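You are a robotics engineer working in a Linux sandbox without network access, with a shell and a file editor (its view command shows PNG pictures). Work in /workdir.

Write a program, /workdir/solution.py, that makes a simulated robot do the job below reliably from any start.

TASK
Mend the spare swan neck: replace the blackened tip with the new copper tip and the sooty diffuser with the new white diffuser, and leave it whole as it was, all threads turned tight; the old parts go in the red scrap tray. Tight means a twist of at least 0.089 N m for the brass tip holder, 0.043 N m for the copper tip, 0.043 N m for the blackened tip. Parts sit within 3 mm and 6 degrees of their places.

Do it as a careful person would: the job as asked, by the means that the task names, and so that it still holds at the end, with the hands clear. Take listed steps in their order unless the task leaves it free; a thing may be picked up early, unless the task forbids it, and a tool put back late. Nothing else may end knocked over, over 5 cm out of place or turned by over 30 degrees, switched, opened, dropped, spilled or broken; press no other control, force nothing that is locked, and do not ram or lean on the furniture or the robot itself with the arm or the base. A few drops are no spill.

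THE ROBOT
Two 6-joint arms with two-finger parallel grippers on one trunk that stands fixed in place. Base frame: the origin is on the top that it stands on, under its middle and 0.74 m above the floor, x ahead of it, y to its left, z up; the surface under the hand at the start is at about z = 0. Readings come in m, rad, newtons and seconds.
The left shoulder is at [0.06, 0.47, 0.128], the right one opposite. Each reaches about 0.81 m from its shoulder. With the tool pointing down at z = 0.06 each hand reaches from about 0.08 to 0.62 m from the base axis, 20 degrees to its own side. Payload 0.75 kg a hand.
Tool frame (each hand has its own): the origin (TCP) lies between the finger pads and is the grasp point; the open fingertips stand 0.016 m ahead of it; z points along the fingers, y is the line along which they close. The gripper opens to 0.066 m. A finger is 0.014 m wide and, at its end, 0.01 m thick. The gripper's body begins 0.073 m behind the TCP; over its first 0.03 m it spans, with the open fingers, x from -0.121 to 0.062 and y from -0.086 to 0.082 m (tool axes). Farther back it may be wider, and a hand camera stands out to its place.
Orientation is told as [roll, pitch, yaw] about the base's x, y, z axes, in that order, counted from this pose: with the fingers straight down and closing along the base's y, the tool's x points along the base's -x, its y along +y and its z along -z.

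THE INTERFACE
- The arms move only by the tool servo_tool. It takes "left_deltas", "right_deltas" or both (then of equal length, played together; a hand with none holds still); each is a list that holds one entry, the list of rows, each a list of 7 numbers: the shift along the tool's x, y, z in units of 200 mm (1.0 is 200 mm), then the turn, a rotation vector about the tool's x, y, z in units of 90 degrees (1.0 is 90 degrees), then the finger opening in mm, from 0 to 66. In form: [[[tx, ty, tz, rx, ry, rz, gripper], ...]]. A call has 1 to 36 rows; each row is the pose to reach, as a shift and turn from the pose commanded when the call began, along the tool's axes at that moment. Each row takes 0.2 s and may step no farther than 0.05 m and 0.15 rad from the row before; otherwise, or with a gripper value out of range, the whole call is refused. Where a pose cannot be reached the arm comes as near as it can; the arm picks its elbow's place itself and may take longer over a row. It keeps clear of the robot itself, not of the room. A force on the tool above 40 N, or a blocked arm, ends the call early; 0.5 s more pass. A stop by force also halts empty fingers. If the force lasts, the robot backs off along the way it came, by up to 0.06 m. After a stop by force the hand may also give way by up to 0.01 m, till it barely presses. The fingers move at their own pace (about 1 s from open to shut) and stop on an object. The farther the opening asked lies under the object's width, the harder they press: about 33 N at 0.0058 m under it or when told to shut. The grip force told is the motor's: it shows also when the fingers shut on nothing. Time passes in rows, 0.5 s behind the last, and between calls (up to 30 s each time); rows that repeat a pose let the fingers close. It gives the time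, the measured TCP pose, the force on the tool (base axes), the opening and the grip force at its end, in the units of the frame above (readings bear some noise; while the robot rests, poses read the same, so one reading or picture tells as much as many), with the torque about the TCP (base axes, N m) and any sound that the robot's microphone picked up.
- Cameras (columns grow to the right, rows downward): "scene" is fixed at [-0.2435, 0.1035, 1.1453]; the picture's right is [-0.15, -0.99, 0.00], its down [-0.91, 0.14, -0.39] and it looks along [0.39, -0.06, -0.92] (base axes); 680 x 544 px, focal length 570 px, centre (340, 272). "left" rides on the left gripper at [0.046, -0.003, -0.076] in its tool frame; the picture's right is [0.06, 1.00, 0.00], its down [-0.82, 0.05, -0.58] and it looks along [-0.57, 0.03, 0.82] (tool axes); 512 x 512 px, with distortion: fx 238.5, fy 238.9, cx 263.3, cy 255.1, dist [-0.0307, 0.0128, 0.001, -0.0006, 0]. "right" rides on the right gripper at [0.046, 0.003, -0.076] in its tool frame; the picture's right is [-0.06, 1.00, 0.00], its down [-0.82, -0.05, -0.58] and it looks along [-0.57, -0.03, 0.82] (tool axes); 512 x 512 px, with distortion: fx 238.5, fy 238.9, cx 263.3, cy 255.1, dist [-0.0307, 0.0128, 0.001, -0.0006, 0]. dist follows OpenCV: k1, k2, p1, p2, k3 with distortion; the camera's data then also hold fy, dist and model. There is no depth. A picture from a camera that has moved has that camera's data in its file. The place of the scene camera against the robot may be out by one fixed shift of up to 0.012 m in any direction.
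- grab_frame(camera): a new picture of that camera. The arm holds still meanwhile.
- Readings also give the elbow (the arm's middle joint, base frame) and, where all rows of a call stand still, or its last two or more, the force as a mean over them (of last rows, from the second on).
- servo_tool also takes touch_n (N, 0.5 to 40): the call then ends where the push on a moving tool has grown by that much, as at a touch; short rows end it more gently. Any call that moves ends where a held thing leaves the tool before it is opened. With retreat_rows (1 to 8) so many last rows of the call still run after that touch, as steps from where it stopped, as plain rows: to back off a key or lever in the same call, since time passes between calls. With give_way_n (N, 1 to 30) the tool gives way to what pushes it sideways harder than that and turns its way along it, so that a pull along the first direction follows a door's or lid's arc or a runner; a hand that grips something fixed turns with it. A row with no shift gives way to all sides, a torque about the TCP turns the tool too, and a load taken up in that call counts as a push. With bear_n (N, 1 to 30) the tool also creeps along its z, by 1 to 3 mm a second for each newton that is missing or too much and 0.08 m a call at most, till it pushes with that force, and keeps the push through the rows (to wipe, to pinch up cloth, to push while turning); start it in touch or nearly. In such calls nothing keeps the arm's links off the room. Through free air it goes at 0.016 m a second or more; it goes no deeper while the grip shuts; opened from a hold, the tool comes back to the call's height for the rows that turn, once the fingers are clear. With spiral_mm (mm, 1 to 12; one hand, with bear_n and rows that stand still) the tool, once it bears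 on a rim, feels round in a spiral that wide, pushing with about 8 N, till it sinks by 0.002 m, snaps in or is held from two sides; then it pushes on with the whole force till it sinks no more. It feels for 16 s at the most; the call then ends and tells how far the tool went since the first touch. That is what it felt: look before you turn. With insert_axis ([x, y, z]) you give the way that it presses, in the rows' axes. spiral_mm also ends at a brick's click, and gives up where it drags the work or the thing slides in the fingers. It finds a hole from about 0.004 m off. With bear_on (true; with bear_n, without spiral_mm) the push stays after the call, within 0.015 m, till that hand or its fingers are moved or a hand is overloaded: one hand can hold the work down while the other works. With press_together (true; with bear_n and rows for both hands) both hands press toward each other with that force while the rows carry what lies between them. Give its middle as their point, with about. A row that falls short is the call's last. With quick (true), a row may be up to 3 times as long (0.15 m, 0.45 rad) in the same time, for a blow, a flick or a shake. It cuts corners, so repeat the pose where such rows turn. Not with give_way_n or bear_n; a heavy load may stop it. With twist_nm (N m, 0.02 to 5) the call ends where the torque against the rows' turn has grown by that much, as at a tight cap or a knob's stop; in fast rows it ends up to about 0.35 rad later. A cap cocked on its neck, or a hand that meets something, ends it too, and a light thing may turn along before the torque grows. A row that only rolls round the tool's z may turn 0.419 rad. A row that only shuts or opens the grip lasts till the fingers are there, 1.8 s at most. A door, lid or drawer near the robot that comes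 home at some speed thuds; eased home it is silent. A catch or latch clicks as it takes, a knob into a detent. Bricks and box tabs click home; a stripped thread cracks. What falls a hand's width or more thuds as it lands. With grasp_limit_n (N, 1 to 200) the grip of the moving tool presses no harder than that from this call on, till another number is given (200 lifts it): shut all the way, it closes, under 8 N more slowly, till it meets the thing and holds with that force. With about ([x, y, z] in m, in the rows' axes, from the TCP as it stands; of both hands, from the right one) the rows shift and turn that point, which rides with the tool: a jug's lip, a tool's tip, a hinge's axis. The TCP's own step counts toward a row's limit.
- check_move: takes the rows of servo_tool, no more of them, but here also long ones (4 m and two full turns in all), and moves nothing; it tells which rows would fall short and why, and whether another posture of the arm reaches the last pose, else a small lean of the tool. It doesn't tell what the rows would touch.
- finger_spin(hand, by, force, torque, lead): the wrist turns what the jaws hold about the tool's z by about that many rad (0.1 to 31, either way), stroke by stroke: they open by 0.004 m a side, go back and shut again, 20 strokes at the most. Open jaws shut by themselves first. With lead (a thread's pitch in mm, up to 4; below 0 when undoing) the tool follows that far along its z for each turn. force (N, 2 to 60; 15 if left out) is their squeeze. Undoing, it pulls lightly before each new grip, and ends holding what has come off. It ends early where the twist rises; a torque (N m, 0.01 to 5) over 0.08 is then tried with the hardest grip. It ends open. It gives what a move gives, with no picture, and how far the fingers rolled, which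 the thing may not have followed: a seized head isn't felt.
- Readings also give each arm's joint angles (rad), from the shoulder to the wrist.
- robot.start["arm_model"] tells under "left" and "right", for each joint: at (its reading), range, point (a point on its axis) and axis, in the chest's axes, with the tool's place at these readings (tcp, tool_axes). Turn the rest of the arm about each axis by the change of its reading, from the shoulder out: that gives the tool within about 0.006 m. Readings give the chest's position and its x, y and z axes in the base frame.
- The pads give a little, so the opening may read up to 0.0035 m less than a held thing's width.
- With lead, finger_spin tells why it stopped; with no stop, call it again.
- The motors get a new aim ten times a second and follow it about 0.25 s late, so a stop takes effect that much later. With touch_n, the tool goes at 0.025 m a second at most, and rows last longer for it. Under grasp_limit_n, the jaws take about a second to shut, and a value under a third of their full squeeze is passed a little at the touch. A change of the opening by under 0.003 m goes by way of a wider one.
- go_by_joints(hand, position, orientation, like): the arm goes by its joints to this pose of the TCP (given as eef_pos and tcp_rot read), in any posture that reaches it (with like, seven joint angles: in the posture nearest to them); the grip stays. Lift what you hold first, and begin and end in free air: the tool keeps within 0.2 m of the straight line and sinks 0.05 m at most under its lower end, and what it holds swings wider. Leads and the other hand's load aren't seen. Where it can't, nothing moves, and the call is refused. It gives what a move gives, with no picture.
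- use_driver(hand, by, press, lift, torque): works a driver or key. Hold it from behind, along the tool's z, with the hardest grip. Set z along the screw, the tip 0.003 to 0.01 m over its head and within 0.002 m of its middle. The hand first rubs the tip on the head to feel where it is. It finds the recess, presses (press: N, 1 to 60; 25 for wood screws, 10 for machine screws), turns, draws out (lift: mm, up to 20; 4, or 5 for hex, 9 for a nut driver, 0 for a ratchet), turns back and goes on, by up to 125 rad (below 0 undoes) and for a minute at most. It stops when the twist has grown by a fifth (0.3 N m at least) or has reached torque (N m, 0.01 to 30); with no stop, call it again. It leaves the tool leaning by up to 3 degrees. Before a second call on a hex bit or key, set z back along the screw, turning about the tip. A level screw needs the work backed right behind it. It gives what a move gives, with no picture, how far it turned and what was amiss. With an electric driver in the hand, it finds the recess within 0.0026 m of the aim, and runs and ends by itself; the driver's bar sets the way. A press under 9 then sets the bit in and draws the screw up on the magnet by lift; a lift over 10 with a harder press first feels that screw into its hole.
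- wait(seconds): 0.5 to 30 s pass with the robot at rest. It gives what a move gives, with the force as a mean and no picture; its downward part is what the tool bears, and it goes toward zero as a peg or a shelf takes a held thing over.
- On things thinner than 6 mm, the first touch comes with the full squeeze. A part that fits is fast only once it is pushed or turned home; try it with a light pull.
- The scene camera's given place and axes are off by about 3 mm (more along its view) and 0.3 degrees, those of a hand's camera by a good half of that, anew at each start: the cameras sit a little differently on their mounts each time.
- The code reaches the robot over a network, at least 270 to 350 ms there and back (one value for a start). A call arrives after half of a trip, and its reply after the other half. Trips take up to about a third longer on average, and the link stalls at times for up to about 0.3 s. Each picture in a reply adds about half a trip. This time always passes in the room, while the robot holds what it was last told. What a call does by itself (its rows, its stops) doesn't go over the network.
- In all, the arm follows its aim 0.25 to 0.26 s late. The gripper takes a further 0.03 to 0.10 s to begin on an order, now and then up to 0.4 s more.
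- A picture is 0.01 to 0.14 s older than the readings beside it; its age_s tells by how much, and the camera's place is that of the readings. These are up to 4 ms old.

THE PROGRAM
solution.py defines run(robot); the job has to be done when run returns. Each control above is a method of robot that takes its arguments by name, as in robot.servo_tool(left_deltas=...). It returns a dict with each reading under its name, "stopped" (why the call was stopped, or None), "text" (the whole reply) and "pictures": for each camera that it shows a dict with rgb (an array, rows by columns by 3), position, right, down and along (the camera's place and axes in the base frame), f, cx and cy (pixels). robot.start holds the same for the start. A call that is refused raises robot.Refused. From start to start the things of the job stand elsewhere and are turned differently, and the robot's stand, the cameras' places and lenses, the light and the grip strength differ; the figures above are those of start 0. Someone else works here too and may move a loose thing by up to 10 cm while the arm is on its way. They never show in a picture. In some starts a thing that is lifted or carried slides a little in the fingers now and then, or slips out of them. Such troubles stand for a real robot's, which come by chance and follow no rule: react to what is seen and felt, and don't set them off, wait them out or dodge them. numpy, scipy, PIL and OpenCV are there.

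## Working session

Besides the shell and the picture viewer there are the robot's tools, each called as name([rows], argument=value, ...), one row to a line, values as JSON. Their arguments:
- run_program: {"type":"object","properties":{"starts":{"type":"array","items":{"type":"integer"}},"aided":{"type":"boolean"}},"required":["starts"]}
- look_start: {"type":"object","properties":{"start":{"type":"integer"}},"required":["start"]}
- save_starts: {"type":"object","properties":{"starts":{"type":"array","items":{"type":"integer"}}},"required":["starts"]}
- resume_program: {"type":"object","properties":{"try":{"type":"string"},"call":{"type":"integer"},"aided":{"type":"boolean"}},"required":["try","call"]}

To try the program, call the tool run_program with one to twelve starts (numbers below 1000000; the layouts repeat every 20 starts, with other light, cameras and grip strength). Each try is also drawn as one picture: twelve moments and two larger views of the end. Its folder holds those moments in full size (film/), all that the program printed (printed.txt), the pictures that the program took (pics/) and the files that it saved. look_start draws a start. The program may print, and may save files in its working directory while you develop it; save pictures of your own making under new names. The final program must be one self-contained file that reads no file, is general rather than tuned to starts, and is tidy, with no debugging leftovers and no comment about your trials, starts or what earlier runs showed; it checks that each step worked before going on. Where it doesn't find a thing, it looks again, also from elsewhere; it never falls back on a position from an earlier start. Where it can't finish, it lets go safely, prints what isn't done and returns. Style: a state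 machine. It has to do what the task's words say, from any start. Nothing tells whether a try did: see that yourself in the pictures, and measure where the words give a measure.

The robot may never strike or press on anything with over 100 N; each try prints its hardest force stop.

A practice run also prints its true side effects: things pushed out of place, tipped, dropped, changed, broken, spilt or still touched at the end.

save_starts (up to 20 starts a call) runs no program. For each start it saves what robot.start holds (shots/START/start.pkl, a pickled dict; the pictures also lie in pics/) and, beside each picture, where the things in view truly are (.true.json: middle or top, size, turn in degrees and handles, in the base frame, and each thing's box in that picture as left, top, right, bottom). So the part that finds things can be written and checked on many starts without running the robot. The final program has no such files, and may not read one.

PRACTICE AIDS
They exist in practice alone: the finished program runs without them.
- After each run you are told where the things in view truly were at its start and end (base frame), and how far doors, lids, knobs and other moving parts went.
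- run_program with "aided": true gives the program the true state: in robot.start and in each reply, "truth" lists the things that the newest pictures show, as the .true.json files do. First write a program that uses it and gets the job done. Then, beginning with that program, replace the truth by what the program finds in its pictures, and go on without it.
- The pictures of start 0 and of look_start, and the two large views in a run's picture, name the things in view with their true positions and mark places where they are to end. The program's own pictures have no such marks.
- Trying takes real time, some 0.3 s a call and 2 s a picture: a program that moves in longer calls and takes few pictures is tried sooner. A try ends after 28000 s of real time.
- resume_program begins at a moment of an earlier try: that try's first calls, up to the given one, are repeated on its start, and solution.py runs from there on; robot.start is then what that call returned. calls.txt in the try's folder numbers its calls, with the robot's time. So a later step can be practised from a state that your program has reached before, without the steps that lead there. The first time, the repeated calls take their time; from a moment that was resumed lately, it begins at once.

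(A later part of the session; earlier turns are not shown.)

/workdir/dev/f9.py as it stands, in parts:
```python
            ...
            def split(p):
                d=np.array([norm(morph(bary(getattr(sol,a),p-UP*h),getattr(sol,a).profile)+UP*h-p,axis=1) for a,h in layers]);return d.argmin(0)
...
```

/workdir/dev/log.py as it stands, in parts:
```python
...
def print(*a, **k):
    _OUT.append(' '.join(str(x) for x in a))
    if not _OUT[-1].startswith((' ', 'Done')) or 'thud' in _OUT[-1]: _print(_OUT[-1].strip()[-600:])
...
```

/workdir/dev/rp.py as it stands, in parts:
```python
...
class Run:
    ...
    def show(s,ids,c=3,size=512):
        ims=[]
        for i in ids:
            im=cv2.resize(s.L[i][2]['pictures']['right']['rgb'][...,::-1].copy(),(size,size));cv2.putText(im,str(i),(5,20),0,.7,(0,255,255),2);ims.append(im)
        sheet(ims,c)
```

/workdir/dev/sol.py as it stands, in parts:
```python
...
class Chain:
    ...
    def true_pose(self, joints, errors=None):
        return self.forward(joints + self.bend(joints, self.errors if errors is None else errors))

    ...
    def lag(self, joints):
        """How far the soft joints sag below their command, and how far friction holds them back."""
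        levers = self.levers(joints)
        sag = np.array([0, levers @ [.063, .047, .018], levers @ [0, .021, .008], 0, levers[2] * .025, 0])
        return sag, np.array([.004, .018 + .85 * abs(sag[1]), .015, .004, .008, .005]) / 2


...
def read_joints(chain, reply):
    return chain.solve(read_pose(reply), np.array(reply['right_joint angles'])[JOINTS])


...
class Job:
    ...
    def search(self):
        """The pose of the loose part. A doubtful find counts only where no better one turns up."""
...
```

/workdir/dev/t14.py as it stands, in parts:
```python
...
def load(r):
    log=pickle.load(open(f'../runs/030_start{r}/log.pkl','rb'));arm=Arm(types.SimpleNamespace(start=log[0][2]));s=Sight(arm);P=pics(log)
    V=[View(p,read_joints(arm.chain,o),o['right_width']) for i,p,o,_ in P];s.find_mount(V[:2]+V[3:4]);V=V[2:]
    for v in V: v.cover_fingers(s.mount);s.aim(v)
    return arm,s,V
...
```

```bash
cd /workdir; head -90 runs/060_start1361/detail.txt | cut -c1-210
```

```text
    errors [ 0.   1.1 -0.6 -2.   0.9 -1.  -1.1  1. ] [170.7 -90.6  -1.9] [ 150.5 -277.7   -2.3]
    candidates [24] [([150.0, -250.0, 18.0], [0.0, -0.0, 1.0]), ([150.0, -250.0, 18.0], [0.0, -0.0, 1.0]), ([150.0, -250.0, 18.0], [0.0, -0.0, 1.0])]
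    candidates [24] []
    candidates [24] [([61.0, -345.0, -2.0], [0.0, 0.0, 1.0]), ([61.0, -345.0, -3.0], [0.0, 0.0, 1.0])]
  [24] t=58 -> take_up  tool [ 141.8 -269.7  157.6] w 0.0661 
  [25] t=76 -> grip_mounted  tool [ 141.9 -269.6  158.3] w 0.0500 
    track_neck [31] at [170.6 -90.7  -1.9] moved [-0.3  0.7 -0. ] tilt [0. 0.] share 0.88
  [33] t=91 -> lift  tool [170.8 -90.1 162.8] w 0.0264 nicke[168 -90 154]/-55/0
      [34] heard: pop
    look [36] at [170.6 -92.3 202.6] moved [-0.7 -0.   0.7] tilt [0.2 0.6] share 0.84
  [36] t=98 -> deliver  tool [171.  -91.1 254.9] w 0.0264 
    look [40] at [ 276.7 -420.    23.6] moved [-1.7 -0.  -3.8] tilt [-2.  -0.5] share 0.09
    look [40] at [ 277.9 -419.7   -0. ] moved [ -1.4   0.  -12.4] tilt [-2.  -0.5] share 0.40
park: the arm was held up (stopped in row 4 (right hand): the force on the tool passed its limit at 48 N (the readings are from after the stop); the commanded pose is now the measured one)
  [44] t=117 -> deliver  tool [ 280.7 -419.2  149.9] w 0.0260 
    look [46] at [ 276.1 -418.9   21.8] moved [-1.4  0.  -2.8] tilt [-1.7 -0.3] share 0.09
    look [46] at [ 273.7 -419.3  105.1] moved [-1.4 -0.   3.5] tilt [1.7 0.3] share 0.03
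park: the hand does not come to its place
  [54] t=136 -> park  tool [ 277.2 -418.3  149.6] w 0.0265 
    look [56] at [ 270.1 -419.    17.9] moved [0.3 0.  0.4] tilt [0.1 0.1] share 0.06
    look [56] at [ 271.  -418.8   -0.1] moved [ 1.3 -0.  -2.6] tilt [0.1 0.1] share 0.19
    look [56] at [ 271.5 -418.5  106. ] moved [ 1.6  0.  -4.5] tilt [-0.1 -0.1] share 0.13
    set_down [63.4, 63.4, 63.2, 63.0, 55.5, 55.9, 55.6, 54.2, 53.0, 52.2, 50.4, 49.5, 47.6] [3.1, 1.0, 6.6]
    park [73] at [ 270.4 -421.    -7.1] moved [-2.8 -1.1 -0. ] tilt [-0.2 -0.1] share 0.17
park: the shroud does not stand where it was put
  [77] t=169 -> find  tool [ 272.7 -420.1  149.9] w 0.0580 nicke[ 258 -420   14]/-76/90
    refine [85] at [ 276.2 -414.5   -8.4] moved [ 3.3  4.7 -1.3] axis [ -0.3  -0.2 100. ] share 0.13
    candidates [88] [([215.0, -434.0, 12.0], [1.0, 0.2, -0.0]), ([215.0, -434.0, 12.0], [1.0, 0.2, 0.0]), ([215.0, -434.0, 12.0], [1.0, 0.2, -0.0])]
    refine [93] at [ 214.9 -433.1   10.3] moved [ 0.1  1.  -1.4] axis [97.5 22.3  0.5] share 0.93
  [93] t=210 -> grip_loose  tool [ 255.7 -424.2  139.2] w 0.0502 nicke[ 258 -420   14]/-76/90
    grip 1 [0.23, -0.22, 2.61, 0.03, 0.73, 0.02] z [-0.0, -0.0, -1.0] room 0.3
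    grip_loose [99] at [ 215.1 -432.6   10.3] moved [-0.   0.5  0.3] tilt [55.9 12.8] share 0.84
  [105] t=242 -> lift  tool [ 257.3 -423.6   14.7] w 0.0262 nicke[ 258 -421   13]/-77/90
    look [108] at [ 214.4 -433.4   36.5] moved [ 0.1 -0.   0.6] tilt [55.8 12.7] share 0.69
    look [108] at [ 296.1 -414.7   31.3] moved [ 2.7 -0.  -0.4] tilt [-55.8 -12.7] share 0.44
  [108] t=247 -> deliver  tool [ 256.1 -423.8   39.5] w 0.0262 
    look [113] at [ 400.3 -668.8   30.3] moved [-0.  -0.   0.1] tilt [14.5 55.4] share 0.71
    look [113] at [ 421.5 -587.7   27.1] moved [2.5 0.  0.1] tilt [-14.5 -55.4] share 0.45
    set_down [22.5, 22.9, 22.9, 23.3, 24.4, 24.5, 20.5, 20.3, 20.5, 17.1, 16.9, 16.4, 16.2] [-1.7, -0.9, 11.3]
  [129] t=280 -> find  tool [ 411.2 -627.4   53.9] w 0.0465 nicke[ 415 -622   13]/-14/90
    refine [137] at [ 400.1 -668.5    9.6] moved [-1.   0.1  0.2] axis [25.1 96.8 -1.7] share 0.78
  [137] t=299 -> grip_loose  tool [ 411.5 -628.3  139.9] w 0.0501 nicke[ 415 -622   13]/-14/90
    grip 1 [-0.0, 0.49, 1.94, -0.91, 1.2, 2.42] z [-0.2, -0.76, -0.62] room -0.8
    grip_loose [143] at [ 401.  -670.1    9.6] moved [-0.  -1.2 -1.3] tilt [14.4 55.5] share 0.84
  [149] t=337 -> lift  tool [ 413.5 -624.    13. ] w 0.0263 nicke[ 415 -622   13]/-14/90
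    look [152] at [ 406.9 -635.6   33.4] moved [1.1 0.  1.9] tilt [15.  55.3] share 0.88
    look [152] at [ 427.4 -559.9   32.6] moved [ 1.  -0.   3.6] tilt [-15.  -55.3] share 0.28
  [152] t=342 -> deliver  tool [ 418.8 -591.5   36. ] w 0.0263 
    look [156] at [ 269.4 -419.5   16.9] moved [0.1 0.  0.2] tilt [0. 0.] share 0.89
    look [156] at [ 269.4 -419.5   95.7] moved [0.1 0.  5. ] tilt [-0. -0.] share 0.24
    set_down [48.6, 49.0, 49.8, 49.3, 46.5, 44.6, 43.5, 43.3, 43.2] [4.2, 1.5, 14.7]
    park [169] at [ 269.8 -420.5   -2.5] moved [-0.8 -0.3  0. ] tilt [-0.2 -0.1] share 0.85
  [169] t=376 -> next_step  tool [ 325.6 -407.6  111.1] w 0.0460 swan [153 -68  75]/-55/0 white[ 149 -249   28]/-88/0 coppe[  62 -344   15]/-33/0 nicke[ 272 -417   42]/59/0 black[168 -90 179]/-55/0 brass[168 -9
Done: take the shroud off
  [170] t=378 -> grip_mounted  tool [ 325.8 -407.5  111.3] w 0.0503 
    track_neck [176] at [170.8 -90.9  -1.9] moved [0.3 0.6 0. ] tilt [ 0. -0.] share 0.70
  [179] t=396 -> secure  tool [170.6 -90.5 165.2] w 0.0139 
    tighten True 16 25 12 23 19
  [186] t=403 -> next_step  tool [170.6 -90.5 165.3] w 0.0337 swan [153 -68  75]/-55/0 white[ 149 -249   28]/-88/0 coppe[  62 -344   15]/-33/0 nicke[ 272 -417   42]/59/0 red s[163 141  14]/-93/0 black[168 -90 1
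Done: tighten the holder, so that it stays when the tip is undone
  [187] t=405 -> grip_mounted  tool [170.6 -90.5 165.4] w 0.0498 
    track_neck [192] at [170.2 -90.2  -1.9] moved [-0.3  0.5  0. ] tilt [0. 0.] share 0.73
  [194] t=419 -> unscrew  tool [170.2 -89.9 187.3] w 0.0082 
    track_neck [198] at [170.2 -90.2  -1.9] moved [ 0. -0.  0.] tilt [0. 0.] share 0.78
    track_neck [203] at [170.2 -90.2  -1.9] moved [-0.   0.1 -0. ] tilt [0. 0.] share 0.71
    track_neck [208] at [170.1 -90.9  -1.9] moved [ 0.5 -0.5  0. ] tilt [0. 0.] share 0.71
    track_neck [213] at [170.3 -90.   -1.9] moved [-0.6  0.6  0. ] tilt [0. 0.] share 0.74
    track_neck [218] at [170.2 -90.1  -1.9] moved [ 0.  -0.1  0. ] tilt [0. 0.] share 0.70
    pull True [196.4, 199.4]
  [221] t=503 -> lift  tool [170.3 -90.6 196.4] w 0.0084 black[168 -90 186]/100/0
    look [224] at [170.1 -92.4 186.4] moved [-0.2 -0.  -1.8] tilt [-0.   0.1] share 0.57
  [224] t=508 -> deliver  tool [169.9 -92.4 213.2] w 0.0084 
    look [227] at [198.    3.1 230.7] moved [ 0.1  0.  -0.1] tilt [  6.3 -32. ] share 0.61
    tray area 0 [170.2 141.5   0. ]
    look [230] at [173.2 163.1 129.6] moved [ 0.1 -0.  -0.3] tilt [ -4.8 -27.1] share 0.61
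    lower left -1.8 calls 1 [False]
    tray area 174 [169.2 139.1   0. ]
  [238] t=541 -> next_step  tool [200.9  -9.4 249.2] w 0.0286 swan [153 -68  75]/-55/0 white[ 149 -249   28]/-88/0 coppe[  62 -344   15]/-33/0 nicke[ 272 -417   42]/59/0 red s[163 142  14]/-93/0 black[167 153  
Done: scrap the blackened tip
  [239] t=543 -> grip_mounted  tool [200.4  -8.8 250.1] w 0.0504 
    track_neck [244] at [169.9 -90.5  -1.9] moved [-0.6 -0.5 -0. ] tilt [0. 0.] share 0.78
  [247] t=559 -> unscrew  tool [170.3 -90.5 165.5] w 0.0146 
    track_neck [251] at [169.9 -90.3  -1.9] moved [-0.1  0.1 -0. ] tilt [0. 0.] share 0.76
    track_neck [257] at [169.7 -90.3  -1.9] moved [-0.1 -0.2  0. ] tilt [0. 0.] share 0.78
    track_neck [262] at [169.9 -90.2  -1.9] moved [ 0.   0.2 -0. ] tilt [0. 0.] share 0.78
    track_neck [267] at [170.1 -90.4  -1.9] moved [ 0.3  0.  -0. ] tilt [0. 0.] share 0.78
    track_neck [272] at [169.8 -90.3  -1.9] moved [-0.3 -0.1  0. ] tilt [0. 0.] share 0.78
    track_neck [277] at [169.8 -90.4  -1.9] moved [ 0.2 -0.  -0. ] tilt [0. 0.] share 0.80
    pull True [175.3, 180.2]
  [280] t=652 -> lift  tool [171.6 -89.5 177.2] w 0.0139 brass[168 -89 167]/-177/1
```

```bash
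cd /workdir/dev; cat vis.py | head -30; python3 - <<'E'
from rp import *
r=Run('060_start1361')
r.show([36,40,46,56,73,85],3,440)
for i in range(33,45):
    n,kw,o=r.L[i]
    print(i,n,o.get('clock'),o.get('right_eef_pos'),o.get('right_width'),o.get('right_ft_force'),o.get('heard'),o['stopped'],[(t['centre'],t['tilt']) for t in o.get('truth',[]) if 'shroud' in t['name']])
E
sed -n '/thud/,$p' ../runs/060_start1361/detail.txt | head -50 | cut -c1-230
```

```text
from sol import *
def crop(v,eye,shapes,centre,half=60,size=480,matches=()):
    u=v.project(eye,np.array(centre,float)).round().astype(int);k=size/(2*half)
    M=np.array([[k,0,-(u[0]-half)*k+(k-1)/2],[0,k,-(u[1]-half)*k+(k-1)/2]])
    im=cv2.warpAffine(np.clip(v.rgb[...,::-1]*200,0,255).astype(np.uint8),M,(size,size),flags=cv2.INTER_CUBIC)
    for sh,P in shapes:
        for q in v.outline(inv(P)@eye,sh)[1]: cv2.circle(im,tuple((M@np.r_[q,1]*16).astype(int)),12,(0,255,0),-1,cv2.LINE_AA,4)
    for m in matches:
        for q in m.pixels: cv2.circle(im,tuple((M@np.r_[q,1]*16).astype(int)),10,(255,0,255),-1,cv2.LINE_AA,4)
    return im
def sheet(ims,c,out='/workdir/v/m.png'):
    ims=ims+[ims[0]*0]*(-len(ims)%c);cv2.imwrite(out,np.vstack([np.hstack(ims[i:i+c]) for i in range(0,len(ims),c)]))
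33 servo_tool 91.2 [0.1647, -0.0871, 0.1658] 0.0264 [1.3, 3.1, -0.8] None None [([0.168, -0.09, 0.154], 0)]
34 servo_tool 94.2 [0.1644, -0.0876, 0.1785] 0.0264 [-0.4, 0.1, -1.3] pop None [([0.168, -0.09, 0.167], 0)]
35 servo_tool 97.5 [0.1647, -0.0886, 0.2579] 0.0264 [0.2, 0.4, -2.0] None None [([0.168, -0.09, 0.246], 0)]
36 grab_frame None None None None None None [([0.168, -0.09, 0.246], 0)]
37 servo_tool 99.7 [0.1646, -0.0891, 0.2675] 0.0264 [0.3, 0.6, -2.9] None None [([0.168, -0.091, 0.256], 0)]
38 servo_tool 103.8 [0.2679, -0.4125, 0.2687] 0.0264 [0.3, -0.4, -1.3] None None [([0.269, -0.415, 0.259], 1)]
39 servo_tool 108.6 [0.2774, -0.414, 0.0816] 0.0247 [-1.4, -1.5, 26.6] None None [([0.276, -0.417, 0.043], 5)]
40 grab_frame None None None None None None [([0.276, -0.417, 0.043], 5)]
41 servo_tool 110.9 [0.2828, -0.4127, 0.0789] 0.026 [-1.0, -0.7, 4.9] None stopped in row 4 (right hand): the force on the tool passed its limit at 48 N (the readings are from after the stop); the commanded pose is now the measured one [([0.279, -0.416, 0.044], 10)]
42 go_by_joints 112.0 [0.2826, -0.4129, 0.079] 0.026 [-0.1, 0.5, -0.2] None None [([0.279, -0.416, 0.044], 9)]
43 servo_tool 114.4 [0.2819, -0.4127, 0.0985] 0.026 [0.3, -0.3, -1.6] None None [([0.279, -0.416, 0.063], 9)]
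44 servo_tool 116.6 [0.2804, -0.4127, 0.1519] 0.026 [-0.4, 1.1, -2.9] None None [([0.277, -0.417, 0.116], 9)]
      [528] heard: thud
park: the part has slipped out of the fingers
  [531] t=1124 -> find  tool [  61.3 -280.8  256.6] w 0.0211 coppe[  66 -291    5]/-10/90
    shows_on_neck [539] at [169.4 -90.8 159.8] moved [-1.  -0.3 -4.3] tilt [0. 0.] share 0.34
    candidates [542] [([64.0, -305.0, 3.0], [0.2, 1.0, -0.0]), ([64.0, -305.0, 3.0], [0.2, 1.0, -0.0]), ([61.0, -305.0, 3.0], [0.3, 0.9, 0.0])]
    refine [547] at [  63.2 -305.     2.4] moved [-0.8  0.4 -0.3] axis [17.9 98.4  0. ] share 0.92
  [547] t=1164 -> grip_loose  tool [  67.2 -279.3  140.9] w 0.0503 coppe[  66 -291    5]/-10/90
    grip 1 [1.54, -0.3, 2.68, 0.03, 0.74, 0.16] z [-0.0, -0.0, -1.0] room 1.2
    grip_loose [553] at [  62.8 -304.     2.4] moved [-0.   0.6  1. ] tilt [10.3 56.4] share 0.80
grip_loose: the fingers have not closed on the copper tip
  [563] t=1198 -> find  tool [  65.8 -279.5  150.5] w 0.0307 coppe[  64 -290    5]/-9/90
    refine [571] at [  60.7 -304.7    3.5] moved [-2.  -0.7  1.1] axis [17.5 98.5  0.4] share 0.88
  [571] t=1213 -> grip_loose  tool [  66.  -280.4  140.9] w 0.0497 coppe[  64 -290    5]/-9/90
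    grip 1 [1.55, -0.3, 2.67, 0.03, 0.74, -2.93] z [-0.0, -0.0, -1.0] room 2.4
    grip_loose [577] at [  60.2 -303.5    3.5] moved [0.  0.7 1.1] tilt [10.  56.4] share 0.81
  [583] t=1240 -> lift  tool [  62.1 -287.6   16.3] w 0.0083 coppe[  63 -290    5]/-11/91
    look [586] at [  59.2 -303.2   29.6] moved [-0.4 -0.   0.6] tilt [12.3 56. ] share 0.68
    look [586] at [  65.7 -273.8   29.7] moved [-0.5  0.  -0.7] tilt [-12.3 -56. ] share 0.37
  [586] t=1245 -> deliver  tool [  62.6 -288.2   42.8] w 0.0083 
    look [591] at [ 400.5 -639.7   22.5] moved [-0.4  0.   0.5] tilt [11.  56.2] share 0.59
    look [591] at [ 406.4 -609.1   22.6] moved [-0.3 -0.  -1.7] tilt [-11.  -56.2] share 0.34
    set_down [25.5, 23.9, 21.9, 21.1, 19.3, 17.5, 17.4, 17.0] [-2.0, 0.0, 12.4]
  [602] t=1282 -> find  tool [ 404.2 -626.5   36.7] w 0.0282 coppe[ 406 -620    5]/-10/90
    refine [610] at [ 399. -641.   -1.] moved [-1.1 -0.9 -1.9] axis [18.9 98.2  0.2] share 0.91
  [610] t=1297 -> grip_loose  tool [ 403.6 -625.6  139.5] w 0.0506 coppe[ 406 -620    5]/-10/90
    grip 1 [0.02, 0.45, 2.02, -0.94, 1.16, 2.44] z [-0.15, -0.77, -0.62] room -1.6
    grip_loose [616] at [ 399.7 -645.1   -1. ] moved [ 0.   1.4 -3.9] tilt [10.8 56.3] share 0.78
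  [622] t=1328 -> lift  tool [ 404.3 -619.4   12.9] w 0.0085 coppe[ 406 -621    5]/-11/90
    look [625] at [ 404.6 -611.3   22.9] moved [ 0.6  0.  -0.2] tilt [11.4 56.2] share 0.30
    look [625] at [ 410.6 -581.8   23. ] moved [ 0.5 -0.   0.2] tilt [-11.4 -56.2] share 0.22
  [625] t=1334 -> deliver  tool [ 409.7 -585.5   36.3] w 0.0085 
    look [630] at [ 259.9 -529.6   17.2] moved [ 0.3 -0.  -0.4] tilt [0.1 0. ] share 0.35
    look [630] at [ 260.  -529.6   47.6] moved [0.3 0.  0. ] tilt [-0.1 -0. ] share 0.44
    set_down [30.5, 28.8, 27.5, 25.3, 24.8, 22.5, 21.4, 19.8, 19.5] [-1.1, -0.8, 6.1]
    park [643] at [ 259.6 -529.9   -7. ] moved [ 0.2 -0.3  0. ] tilt [0.1 0. ] share 0.96
  [643] t=1362 -> find  tool [ 298.1 -540.8   53.6] w 0.0283 coppe[ 265 -526   15]/29/0
    refine [651] at [ 261.6 -530.8   -4.1] moved [ 2.  -1.   2.9] axis [  0.9  -0.4 100. ] share 0.94
  [651] t=1380 -> grip_loose  tool [ 259.6 -530.7  139.9] w 0.0503 coppe[ 265 -526   15]/29/0
    grip 1 [-0.29, -0.21, 2.56, 0.03, 0.77, 0.62] z [-0.0, 0.0, -1.0] room 7.7
    grip_loose [657] at [ 262.4 -530.2   -4.1] moved [ 0.5  0.8 -0. ] tilt [ 0.5 -0.2] share 0.91
  [659] t=1406 -> lift  tool [ 262.4 -530.4   20.3] w 0.0084 coppe[ 265 -526   15]/29/0
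    look [662] at [ 262.3 -530.7   21.6] moved [ 0.3 -0.   0.4] tilt [ 0.5 -0.2] share 0.57
    look [662] at [ 262.7 -531.    51.7] moved [ 0.5 -0.  -0.5] tilt [-0.5  0.2] share 0.50
  [662] t=1411 -> deliver  tool [ 262.4 -530.6   45.6] w 0.0084 
    look [666] at [170.4 -93.2 215.4] moved [ 0.  -0.   0.3] tilt [-0.  -0.1] share 0.61
    look [666] at [170.2 -93.4 245.3] moved [ 0.3  0.  -0.2] tilt [0.  0.1] share 0.59
    look [670] at [169.8 -91.  178.4] moved [-0.1 -0.   0.1] tilt [-0.1  0. ] share 0.64
    look [670] at [169.7 -91.1 208.4] moved [ 0.1  0.  -0.1] tilt [ 0.1 -0. ] share 0.65
    track_neck [670] at [170.3 -91.5  -1.9] moved [0.5 0.3 0. ] tilt [0. 0.] share 0.78
    look [674] at [170.6 -91.6 171.1] moved [-0.1 -0.   0.1] tilt [-0.1  0. ] share 0.61
```

View /workdir/v/m.png

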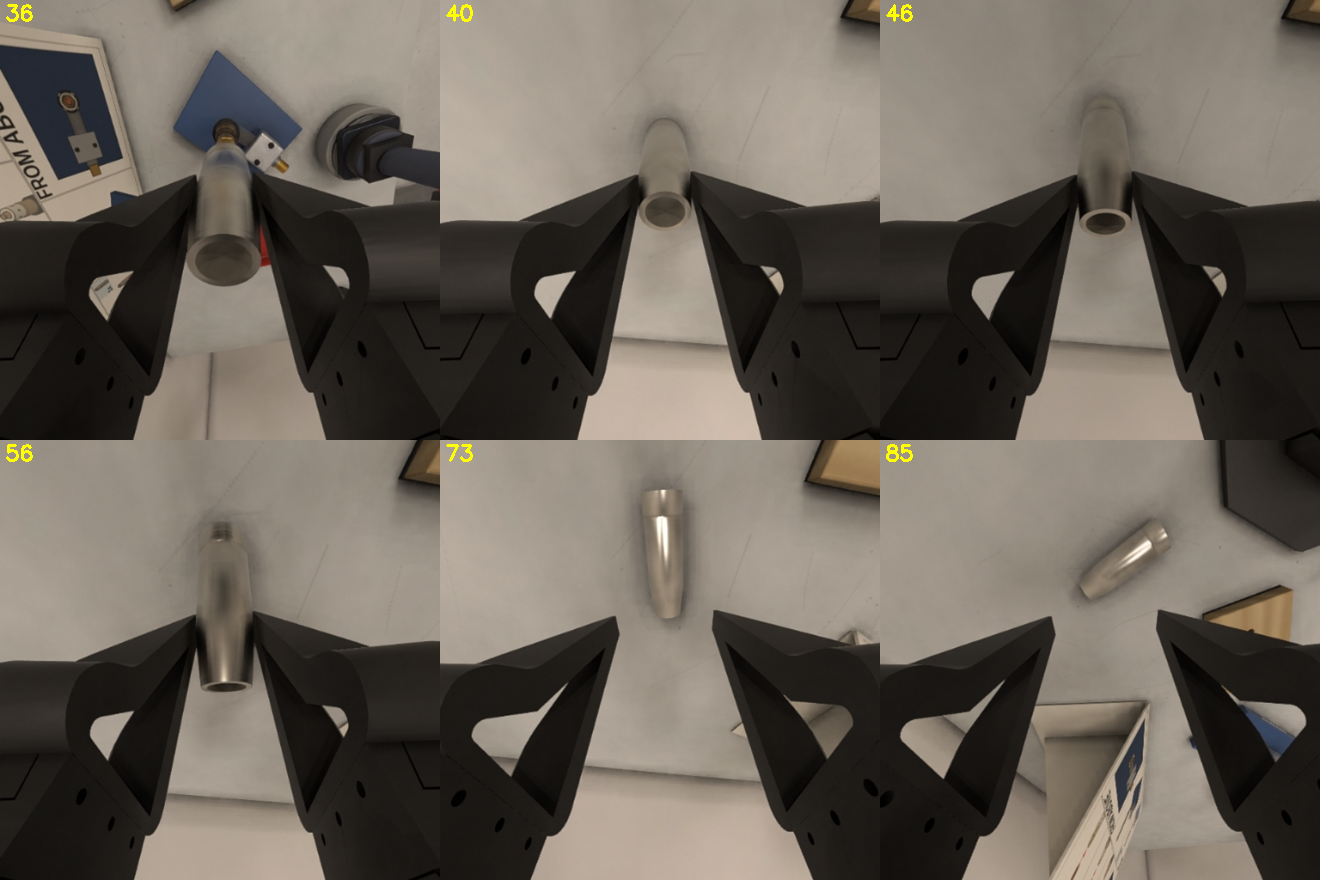

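```bash
cd /workdir/dev; python3 - <<'E'
from rp import *
r=Run('060_start1361');ch=r.job.arm.chain
for i in list(range(553,562))+list(range(577,585)):
    n,kw,o=r.L[i]
    if 'right_eef_pos' in o: print(i,n,o['clock'],np.round(ch.true_pose(read_joints(ch,o))[:3,3]*1000,1),o['right_width'],o['right_ft_force'],(o['stopped'] or '')[:90],[(t['centre']) for t in o.get('truth',[]) if 'copper' in t['name']])
E
cat ../runs/05[0-7]*/detail.txt ../runs/060*/detail.txt | grep -o "heard: .*" | sort | uniq -c; cat ../runs/05[01]*/detail.txt ../runs/060*/detail.txt | grep "tighten True" | awk '{n=NF; s=""; for(i=(n>16?n-13:3);i<=n;i++) s=s" "$i; print s}' | head -90
```

```text
554 servo_tool 1182.6 [  65.3 -289.9   16.3] 0.0239 [0.0, -5.1, 12.9]  [[0.066, -0.291, 0.005]]
555 servo_tool 1184.2 [  65.3 -289.8   16.3] 0.024 [-1.2, -5.2, 13.0]  [[0.066, -0.291, 0.005]]
556 servo_tool 1185.9 [  65.3 -289.8   16.3] 0.024 [-0.3, -5.0, 10.2]  [[0.066, -0.291, 0.005]]
557 servo_tool 1187.5 [  65.1 -289.8   16.3] 0.0234 [1.3, -8.9, 20.7]  [[0.066, -0.291, 0.005]]
558 servo_tool 1189.1 [  65.2 -289.8   16.2] 0.0237 [-0.8, -10.9, 28.2]  [[0.066, -0.291, 0.005]]
559 servo_tool 1190.1 [  65.8 -288.8   16.3] 0.0182 [2.9, -0.5, 3.5] stopped in row 1 (right hand): the force on the tool passed its limit at 40 N (the reading [[0.065, -0.29, 0.005]]
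560 go_by_joints 1191.1 [  65.9 -288.8   16.4] 0.0186 [0.0, -1.1, 0.4]  [[0.064, -0.29, 0.005]]
561 servo_tool 1192.5 [  65.6 -288.6   16.5] 0.0307 [-0.1, -2.3, -0.4]  [[0.064, -0.29, 0.005]]
578 servo_tool 1231.8 [  63.7 -288.4   16.3] 0.0247 [1.0, -4.7, 12.8]  [[0.064, -0.29, 0.005]]
579 servo_tool 1233.4 [  63.7 -288.4   16.3] 0.0247 [2.6, 2.4, 4.8]  [[0.064, -0.29, 0.005]]
580 servo_tool 1235.0 [  63.8 -288.4   16.3] 0.0246 [1.8, 0.4, 2.4]  [[0.064, -0.29, 0.005]]
581 servo_tool 1236.6 [  63.7 -288.4   16.3] 0.0244 [1.5, -0.7, 4.6]  [[0.064, -0.29, 0.005]]
582 servo_tool 1238.2 [  63.4 -288.4   16.3] 0.0242 [3.4, -0.4, 10.6]  [[0.064, -0.29, 0.005]]
583 servo_tool 1239.8 [  62.1 -287.6   16.3] 0.0083 [0.3, 1.5, 5.2]  [[0.063, -0.29, 0.005]]
584 servo_tool 1242.8 [  62.3 -288.3   30.6] 0.0083 [0.4, -0.4, -1.0]  [[0.063, -0.29, 0.019]]
     46 heard: pop
     43 heard: snap
     28 heard: thud
      2 heard: thud, thud
      1 heard: thud, thud, thud
 14 21 14 27 17
 3 1 7 4 5 5 12 17 6 21 13 24 15 26
 3 3 0 3 2 3 4 7 5 9 7 10 19 11
 11 19 11 23 19
 2 2 5 5 7 1 7 12 14 19 10 24 15 30
 4 4 -1 -2 5 8 3 8 8 10 13 7 16 8
 16 20 10 24 15 29 19
 7 3 -1 3 9 7 7 11 14 19 8 23 14 25
 4 2 0 6 6 6 8 7 10 9 8 11 6 17
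 19 11 21 15 27 16 31
 5 2 2 0 9 9 6 13 19 8 21 13 25 16
 6 4 2 -1 5 1 8 2 18 10 16 7 9 9
 15 20 13 24 20
 -1 2 2 3 6 3 14 20 9 19 14 22 16 28
 3 4 0 2 3 12 10 8 12 7 6 6 7 14
 16 24 10 24 13 29 19
 2 -4 3 4 5 7 7 9 16 13 17 9 20 17
 6 2 -1 2 5 4 6 8 10 13 7 14 8 17
 12 20 11 22 19
 7 0 4 3 5 7 11 16 17 14 21 10 24 20
 0 4 3 2 4 7 5 11 6 9 8 9 10 13
 18 13 21 11 26 12 30 18
 1 2 3 3 2 7 12 15 17 11 20 9 23 17
 -1 1 6 5 5 6 7 7 8 10 8 13 7 13
 17 12 21 12 23 16 31 18
 3 1 3 4 5 4 4 12 21 10 21 16 26 16
 1 3 3 4 1 4 7 7 6 8 7 10 15 11
 17 12 18 17
 5 4 6 5 6 4 10 14 16 22 12 26 15 29
 2 2 -2 5 8 7 6 9 13 5 10 7 10 13
 15 25 16 26 14 29 23
 3 6 1 1 4 11 9 17 7 20 10 22 15 29
 5 1 2 6 7 5 7 6 3 10 7 12 10 17
 15 23 16 27 16 29 20
 4 3 1 3 6 7 7 11 13 16 22 15 28 17
 5 1 0 1 4 10 6 6 11 8 10 13 6 15
 20 12 18 13 23 15 27 20
 4 3 2 8 9 17 5 18 9 19 8 23 13 26
 4 3 2 0 5 3 4 8 7 9 16 6 16 15
 16 24 13 28 15 27 21
 1 2 4 6 6 6 8 11 13 20 10 20 13 28
 4 3 3 0 3 5 1 8 8 9 9 6 16 12
 17 9 18 12 23 15 27 23
 0 1 7 3 5 3 11 14 19 12 25 13 27 12
 -1 5 3 3 3 8 7 7 6 5 7 12 7 19
 17 7 19 12 27 15 31 17
 3 4 4 3 6 11 12 19 10 23 14 18 9 30
 1 0 3 -2 2 6 9 6 9 10 9 9 16 8
 17 4 29 20
 5 1 4 2 4 5 6 6 12 14 19 8 20 17
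 2 1 1 2 3 6 7 2 9 13 4 20 6 14
 19 10 20 14 23 18
 4 0 3 4 3 0 3 15 14 18 15 28 12 31
 1 3 0 1 3 10 9 9 12 7 8 12 6 6
 12 17 13 29 15 28 20
 0 0 8 3 10 7 11 11 17 13 13 20 15 27
 0 4 6 9 5 11 7 11 5 8 12 5 6 14
 14 21 9 25 17
 0 1 -1 2 8 2 10 15 15 20 14 24 15 27
 -2 -1 4 2 4 4 2 8 3 9 10 14 10 18
 17 11 19 16 21 16 23 23
 3 -1 2 4 5 5 3 15 15 19 11 27 11 27
 5 2 4 5 4 7 6 7 8 5 8 16 7 20
 15 21 11 23 17
 3 5 2 1 7 12 10 11 14 21 11 25 14 28
 -1 3 2 3 2 3 9 6 9 7 13 7 16 11
 14 20 14 22 18
 2 2 2 5 6 6 10 12 19 13 21 13 24 14
 2 4 0 5 8 6 7 7 7 11 7 11 9 13
 16 18 11 26 18
 2 4 5 3 1 6 11 12 19 11 20 13 28 14
 2 -3 -2 -1 0 3 5 13 5 9 10 14 8 20
 19 14 19 11 24 16 26 19
 2 6 1 4 3 4 2 3 10 15 17 8 24 17
 -1 1 4 0 -3 8 7 9 9 10 9 15 9 18
 14 19 14 24 20
 6 0 0 6 7 0 9 14 19 12 22 9 24 21
 1 3 2 1 4 7 5 10 6 10 8 9 10 14
 18 10 20 13 26 13 29 22
 3 1 4 5 2 5 5 7 16 15 18 8 25 17
 1 0 4 -1 2 4 7 5 11 10 9 12 10 16
 16 25 12 23 19
 4 3 -4 3 5 10 13 17 9 20 5 26 12 29
 -1 5 3 2 2 2 4 3 12 8 8 7 12 13
```

```bash
cd /workdir/dev; cat > t71.py <<'E'
from rp import *
import re,glob
# twist sequences of the last tighten on the tip, with the truth's yaw
for name in sys.argv[1:]:
    r=Run(name);ch=r.job.arm.chain
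    lines=open(f'/workdir/runs/{name}/detail.txt').read().split('\n')
    ks=[i for i,l in enumerate(lines) if 'tighten True' in l]
    for k in ks[-2:]:
        n=len(lines[k].split())-2; end=int(re.search(r'\[(\d+)\]',lines[k+1]).group(1))-2
        print(name,lines[k+2][:10]);what='copper' if k==ks[-1] else 'brass'
        out=[]
        for i in range(end-min(n,18)+1,end+1):
            nm,kw,o=r.L[i]; rows=kw['right_deltas'][0]
            y=[t['yaw'] for t in o.get('truth',[]) if what in t['name']]
            out.append((rows[-1][5]*90,np.degrees(read_joints(ch,o)[5]),o['right_wrist_torque'][2]*100,y[0] if y else np.nan))
        out=np.array(out);cmd=np.cumsum(out[:,0]);lag=cmd-out[:,1];lag-=lag[0]
        for lab,v in (('step',out[:,0]),('lag',lag),('tq',out[:,2]),('dq',np.r_[0,np.diff(out[:,1])]),('dyaw',np.r_[0,-np.diff(out[:,3])])): print('  %5s'%lab,' '.join('%5.1f'%x for x in v))
E
python3 t71.py 060_start1277 060_start1298 060_start1193 060_start1361
cat > t72.py <<'E'
import pickle,glob,sys,numpy as np
F=[]
for d in sorted(glob.glob('/workdir/runs/05[01]_*')):
    L=pickle.load(open(d+'/log.pkl','rb'))
    for i,(n,kw,o) in enumerate(L):
        if n=='servo_tool' and len(kw)==1:
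            rows=kw['right_deltas'][0]
            if len(rows)>3 and rows[-2]==rows[-3] and not o['stopped']: F.append((o['right_ft_force'][2],o['right_eef_pos'][2],o['right_width'],int(d.split('start')[1]),i))
F=np.array(F);print(len(F),np.percentile(F[:,0],[.1,1,50,90,99,99.5]));np.set_printoptions(suppress=True,precision=3);print(F[F[:,0]>6])
E
python3 t72.py
```

```text
060_start1277     shows_
   step   8.0   8.0   8.0   8.0   8.0   2.9   8.0   8.0   2.9   2.9   8.0   2.9   2.9   0.0   2.9   0.0   2.9   0.0
    lag   0.0  -0.1  -0.0  -0.0   0.4   0.1   0.1   0.2   0.2   0.2   0.5   0.5   0.4  -0.0   0.7   0.3   1.0   0.4
     tq   3.0   1.0   1.0   3.0   6.0   0.0   0.0   6.0   7.0   0.0   9.0  14.0  19.0  12.0  22.0   9.0  24.0  21.0
     dq   0.0   8.1   8.0   8.0   7.6   3.1   8.0   7.9   2.8   2.9   7.8   2.8   3.0   0.4   2.2   0.4   2.1   0.6
   dyaw   0.0   8.0   8.0   8.0   8.0   3.0   8.0   8.0   3.0   3.0   8.0   3.0   2.0   1.0   2.0  -0.0   2.0  -0.0
060_start1277     shows_
   step   2.9   8.0   8.0   8.0   8.0   8.0   8.0   8.0   8.0   8.0   2.9   2.9   2.9   2.9   2.9   2.9   2.9   2.9
    lag   0.0   0.3   0.1   0.1  -0.1   0.1  -0.1  -0.2  -0.0   0.2   0.2   0.3   0.1   0.2   0.2   0.1   0.4   0.4
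     tq   4.0   3.0   1.0   4.0   1.0   3.0   2.0   1.0   4.0   7.0   5.0  10.0   6.0  10.0   8.0   9.0  10.0  14.0
     dq   0.0   7.8   8.2   8.0   8.2   7.8   8.2   8.2   7.8   7.8   2.9   2.7   3.1   2.8   2.8   3.0   2.5   2.9
   dyaw   0.0   8.0   7.0   8.0   8.0   8.0   8.0   8.0   8.0   8.0   3.0   2.0   3.0   3.0   2.0   3.0  -0.0  -0.0
060_start1298     shows_
   step   2.9   8.0   8.0   8.0   8.0   8.0   8.0   8.0   2.9   8.0   2.9   2.9   2.9   2.9   2.9   0.0   2.9   0.0
    lag   0.0   0.4   0.3   0.4   0.2   0.3   0.1   0.3   0.3   0.5   0.5   0.6   0.6   0.7   0.7   0.5   1.2   0.6
     tq   4.0   0.0   2.0   0.0   3.0   1.0   4.0   5.0   2.0   5.0   5.0   7.0  16.0  15.0  18.0   8.0  25.0  17.0
     dq   0.0   7.6   8.1   7.8   8.3   7.9   8.2   7.9   2.8   7.8   2.8   2.8   2.8   2.8   2.8   0.3   2.2   0.5
   dyaw   0.0   8.0   8.0   8.0 -352.0   8.0   8.0   8.0   3.0   8.0   3.0   2.0   3.0   3.0   3.0  -0.0   2.0   1.0
060_start1298     shows_
   step   8.0   8.0   8.0   8.0   8.0   8.0   8.0   8.0   8.0   8.0   8.0   2.9   2.9   0.0   2.9   2.9   0.0   2.9
    lag   0.0  -0.0  -0.2  -0.2  -0.1  -0.1  -0.1  -0.1  -0.1  -0.1   0.1   0.2   0.3  -0.1   0.3   0.5   0.2   0.4
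     tq   0.0   4.0   3.0   4.0   1.0   0.0   4.0  -1.0   2.0   4.0   7.0   5.0  11.0  10.0   9.0  12.0  10.0  16.0
     dq   0.0   8.1   8.2   7.9   7.9   8.1   8.0   7.9   8.1   8.0   7.8   2.8   2.7   0.4   2.5   2.7   0.3   2.6
   dyaw   0.0   8.0   8.0   8.0   8.0   8.0   9.0   8.0   8.0   8.0   8.0   2.0   3.0  -0.0   3.0   1.0   1.0  -0.0
060_start1193     shows_
   step   8.0   8.0   8.0   8.0   8.0   8.0   2.9   8.0   8.0   8.0   8.0   8.0   8.0   2.9   2.9   0.0   2.9   0.0
    lag   0.0   0.1   0.4   0.1   0.2   0.4   0.2   0.5   0.3   0.2   0.4   0.6   0.6   0.5   0.9   0.4   1.1   0.6
     tq   3.0   4.0   3.0   1.0   2.0   6.0   1.0   4.0   3.0   4.0   2.0   3.0  10.0  15.0  17.0   8.0  24.0  17.0
     dq   0.0   7.9   7.7   8.3   7.9   7.9   3.0   7.8   8.2   8.1   7.8   7.8   8.0   2.9   2.5   0.4   2.2   0.5
   dyaw   0.0   8.0   8.0   8.0   8.0   8.0   3.0   8.0   8.0   8.0   8.0   8.0   8.0   3.0   2.0   1.0 -358.0  -0.0
060_start1193     shows_
   step   8.0   8.0   8.0   8.0   8.0   8.0   8.0   8.0   8.0   8.0   2.9   2.9   2.9   2.9   2.9   2.9   0.0   2.9
    lag   0.0  -0.0   0.0  -0.3  -0.2  -0.1  -0.1  -0.1  -0.1   0.0   0.2   0.2   0.3   0.1   0.1   0.4  -0.0   0.6
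     tq   1.0  -1.0   1.0   1.0  -1.0   1.0   4.0   0.0  -3.0   8.0   7.0   9.0   9.0  10.0   9.0  15.0   9.0  18.0
     dq   0.0   8.1   7.9   8.3   7.9   8.0   8.0   8.1   8.0   7.9   2.7   2.9   2.7   3.1   2.8   2.7   0.4   2.2
   dyaw   0.0   8.0   8.0   8.0   8.0   8.0   8.0   8.0   8.0   8.0   2.0   3.0   3.0   2.0   3.0   1.0  -0.0  -0.0
060_start1361     shows_
   step   2.9   8.0   8.0   8.0   8.0   8.0   8.0   8.0   8.0   2.9   2.9   2.9   0.0   2.9   0.0   2.9   0.0   2.9
    lag   0.0   0.4   0.4   0.2   0.3   0.3   0.3   0.4   0.3   0.5   0.5   0.9   0.6   0.8   0.5   1.1   0.6   1.3
     tq   1.0   3.0   2.0   3.0   4.0   3.0  -4.0   3.0   5.0  10.0  13.0  17.0   9.0  20.0   5.0  26.0  12.0  29.0
     dq   0.0   7.6   8.0   8.2   8.0   8.0   8.0   7.9   8.1   2.6   2.9   2.5   0.3   2.7   0.3   2.3   0.4   2.2
   dyaw   0.0   8.0   8.0   8.0   8.0   8.0   8.0   8.0   8.0   3.0   3.0   2.0  -0.0   3.0   1.0   2.0  -0.0   2.0
060_start1361     shows_
   step   8.0   8.0   8.0   8.0   8.0   8.0   2.9   8.0   8.0   8.0   8.0   8.0   8.0   0.0   2.9   2.9   2.9   0.0
    lag   0.0   0.1  -0.1   0.4   0.2   0.2   0.0   0.2   0.3   0.4   0.4   0.5   0.4   0.4   0.2   0.5   0.7   0.4
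     tq   1.0   3.0   1.0   1.0  -1.0   5.0   3.0   2.0   2.0   2.0   4.0   3.0  12.0   8.0   8.0   7.0  12.0  13.0
     dq   0.0   8.0   8.2   7.6   8.2   8.0   3.1   7.8   7.9   8.0   8.0   8.0   8.1   0.0   3.0   2.6   2.7   0.2
   dyaw   0.0   8.0   9.0   7.0   8.0   8.0   3.0   8.0   8.0   8.0   8.0   7.0   8.0  -0.0   3.0   3.0   1.0  -0.0
4830 [-10.1197  -4.      -0.5      0.81     2.1      2.6   ]
[[  7.      0.016   0.043 290.    575.   ]
 [ 14.3     0.016   0.043 290.    576.   ]
 [ 15.1     0.016   0.043 290.    577.   ]
 [  8.3     0.016   0.043 290.    579.   ]
 [ 11.9     0.016   0.043 290.    580.   ]
 [ 10.5     0.016   0.043 458.    550.   ]
 [  8.2     0.017   0.026 458.    563.   ]
 [  6.3     0.017   0.026 458.    565.   ]
 [  7.1     0.021   0.042 458.    593.   ]
 [ 13.1     0.016   0.043 521.    602.   ]
 [ 18.1     0.016   0.043 521.    603.   ]
 [ 15.3     0.016   0.043 521.    604.   ]
 [ 22.1     0.016   0.043 521.    605.   ]
 [ 24.8     0.016   0.043 521.    606.   ]
 [  8.7     0.035   0.025 710.     39.   ]
 [  8.      0.035   0.025 710.     43.   ]]
```

```bash
cd /workdir/dev; cat > t73.py <<'E'
import pickle,glob,re,numpy as np
D={'copper':[],'brass':[]};E={'copper':[],'brass':[]}
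for d in sorted(glob.glob('/workdir/runs/05[5-7]_*')+glob.glob('/workdir/runs/060_*')):
    L=pickle.load(open(d+'/log.pkl','rb'));lines=open(d+'/detail.txt').read().split('\n')
    for k,l in enumerate(lines):
        if 'tighten True' not in l or '-> check' not in lines[k+1]: continue
        n=len(l.split())-2;end=int(re.search(r'\[(\d+)\]',lines[k+1]).group(1))-2
        what='copper' if L[end][2]['right_width']<.011 else 'brass'
        rows=[]
        for i in range(end-n+1,end+1):
            nm,kw,o=L[i];y=[t['yaw'] for t in o.get('truth',[]) if what in t['name']]
            if y: rows.append((abs(kw['right_deltas'][0][-1][5])*90,y[0],o['right_wrist_torque'][2]))
        if len(rows)<4: continue
        rows=np.array(rows);rows[:,1]=np.unwrap(rows[:,1],period=360);rows[:,1]-=rows[-1,1]
        D[what]+=[r for r in rows if r[0]>1]
        mv=rows[rows[:,0]>1];E[what].append((d[-9:],mv[-3:,1],round(float(((L[end][2]['truth'] and [t['yaw'] for t in L[end][2]['truth'] if what in t['name']][0])-[t['yaw'] for o in L[:3] for t in o[2].get('truth',[]) if 'swan' in t['name']][0])%360))))
for w,R in D.items():
    R=np.array(R);print(w,len(E[w]))
    for a,b in zip([0,1,3,6,9,12,15,18,21,24,28,34,45],[1,3,6,9,12,15,18,21,24,28,34,45,200]):
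        m=(R[:,1]>=a)&(R[:,1]<b);print('  left %3d..%3d n %3d mean %.3f sd %.3f'%(a,b,m.sum(),R[m,2].mean(),R[m,2].std()))
    print('  final yaw against the neck:',sorted(e[2] for e in E[w]))
E
python3 t73.py
```

```text
Traceback (most recent call last):
  File "/workdir/dev/t73.py", line 16, in <module>
    mv=rows[rows[:,0]>1];E[what].append((d[-9:],mv[-3:,1],round(float(((L[end][2]['truth'] and [t['yaw'] for t in L[end][2]['truth'] if what in t['name']][0])-[t['yaw'] for o in L[:3] for t in o[2].get('truth',[]) if 'swan' in t['name']][0])%360))))
                                                                                                                                                               ~~~~~~~~~~~~~~~~~~~~~~~~~~~~~~~~~~~~~~~~~~~~~~~~~~~~~~~~~~~~~~~~~~~~~~~~~~~~~~^^^
IndexError: list index out of range
```

```bash
cd /workdir/dev; python3 - <<'E'
s=open('t73.py').read()
s=s.replace("for o in L[:3] for t","for o in L[:40] for t")
open('t73.py','w').write(s)
E
python3 t73.py
```

```text
Traceback (most recent call last):
  File "/workdir/dev/t73.py", line 16, in <module>
    mv=rows[rows[:,0]>1];E[what].append((d[-9:],mv[-3:,1],round(float(((L[end][2]['truth'] and [t['yaw'] for t in L[end][2]['truth'] if what in t['name']][0])-[t['yaw'] for o in L[:40] for t in o[2].get('truth',[]) if 'swan' in t['name']][0])%360))))
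                                                                                                                                                               ~~~~~~~~~~~~~~~~~~~~~~~~~~~~~~~~~~~~~~~~~~~~~~~~~~~~~~~~~~~~~~~~~~~~~~~~~~~~~~~^^^
IndexError: list index out of range
```

```bash
cd /workdir/dev; python3 - <<'E'
s=open('t73.py').read()
a=s.index("        mv=rows"); b=s.index("for w,R")
s=s[:a]+"""        T={t['name']:t for o in L[:end+1] for t in o[2].get('truth',[])}
        get=lambda w:[t['yaw'] for n,t in T.items() if w in n]
        if get('swan'): E[what].append((d[-9:],0,round((get(what)[0]-get('swan')[0])%360)))
"""+s[b:]
open('t73.py','w').write(s)
E
python3 t73.py
```

```text
copper 19
  left   0..  1 n  29 mean 0.137 sd 0.025
  left   1..  3 n  21 mean 0.100 sd 0.022
  left   3..  6 n  19 mean 0.086 sd 0.021
  left   6..  9 n  18 mean 0.086 sd 0.020
  left   9.. 12 n  18 mean 0.083 sd 0.014
  left  12.. 15 n  16 mean 0.066 sd 0.019
  left  15.. 18 n  13 mean 0.058 sd 0.024
  left  18.. 21 n   8 mean 0.049 sd 0.014
  left  21.. 24 n   7 mean 0.027 sd 0.030
  left  24.. 28 n  14 mean 0.031 sd 0.019
  left  28.. 34 n  13 mean 0.018 sd 0.021
  left  34.. 45 n  27 mean 0.020 sd 0.017
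  left  45..200 n 386 mean 0.018 sd 0.020
  final yaw against the neck: [4, 30, 31, 39, 81, 119, 120, 120, 145, 153, 157, 163, 164, 175, 213, 226, 228, 232, 302]
brass 20
  left   0..  1 n  16 mean 0.265 sd 0.029
  left   1..  3 n  17 mean 0.237 sd 0.026
  left   3..  6 n  22 mean 0.194 sd 0.027
  left   6..  9 n  21 mean 0.153 sd 0.030
  left   9.. 12 n  18 mean 0.127 sd 0.024
  left  12.. 15 n  20 mean 0.081 sd 0.031
  left  15.. 18 n  15 mean 0.059 sd 0.019
  left  18.. 21 n  10 mean 0.047 sd 0.017
  left  21.. 24 n   9 mean 0.043 sd 0.015
  left  24.. 28 n  14 mean 0.028 sd 0.027
  left  28.. 34 n  17 mean 0.024 sd 0.024
  left  34.. 45 n  34 mean 0.029 sd 0.022
  left  45..200 n 433 mean 0.025 sd 0.021
  final yaw against the neck: [23, 39, 89, 123, 162, 184, 186, 190, 196, 198, 199, 213, 217, 234, 236, 285, 299, 299, 313, 338]
```

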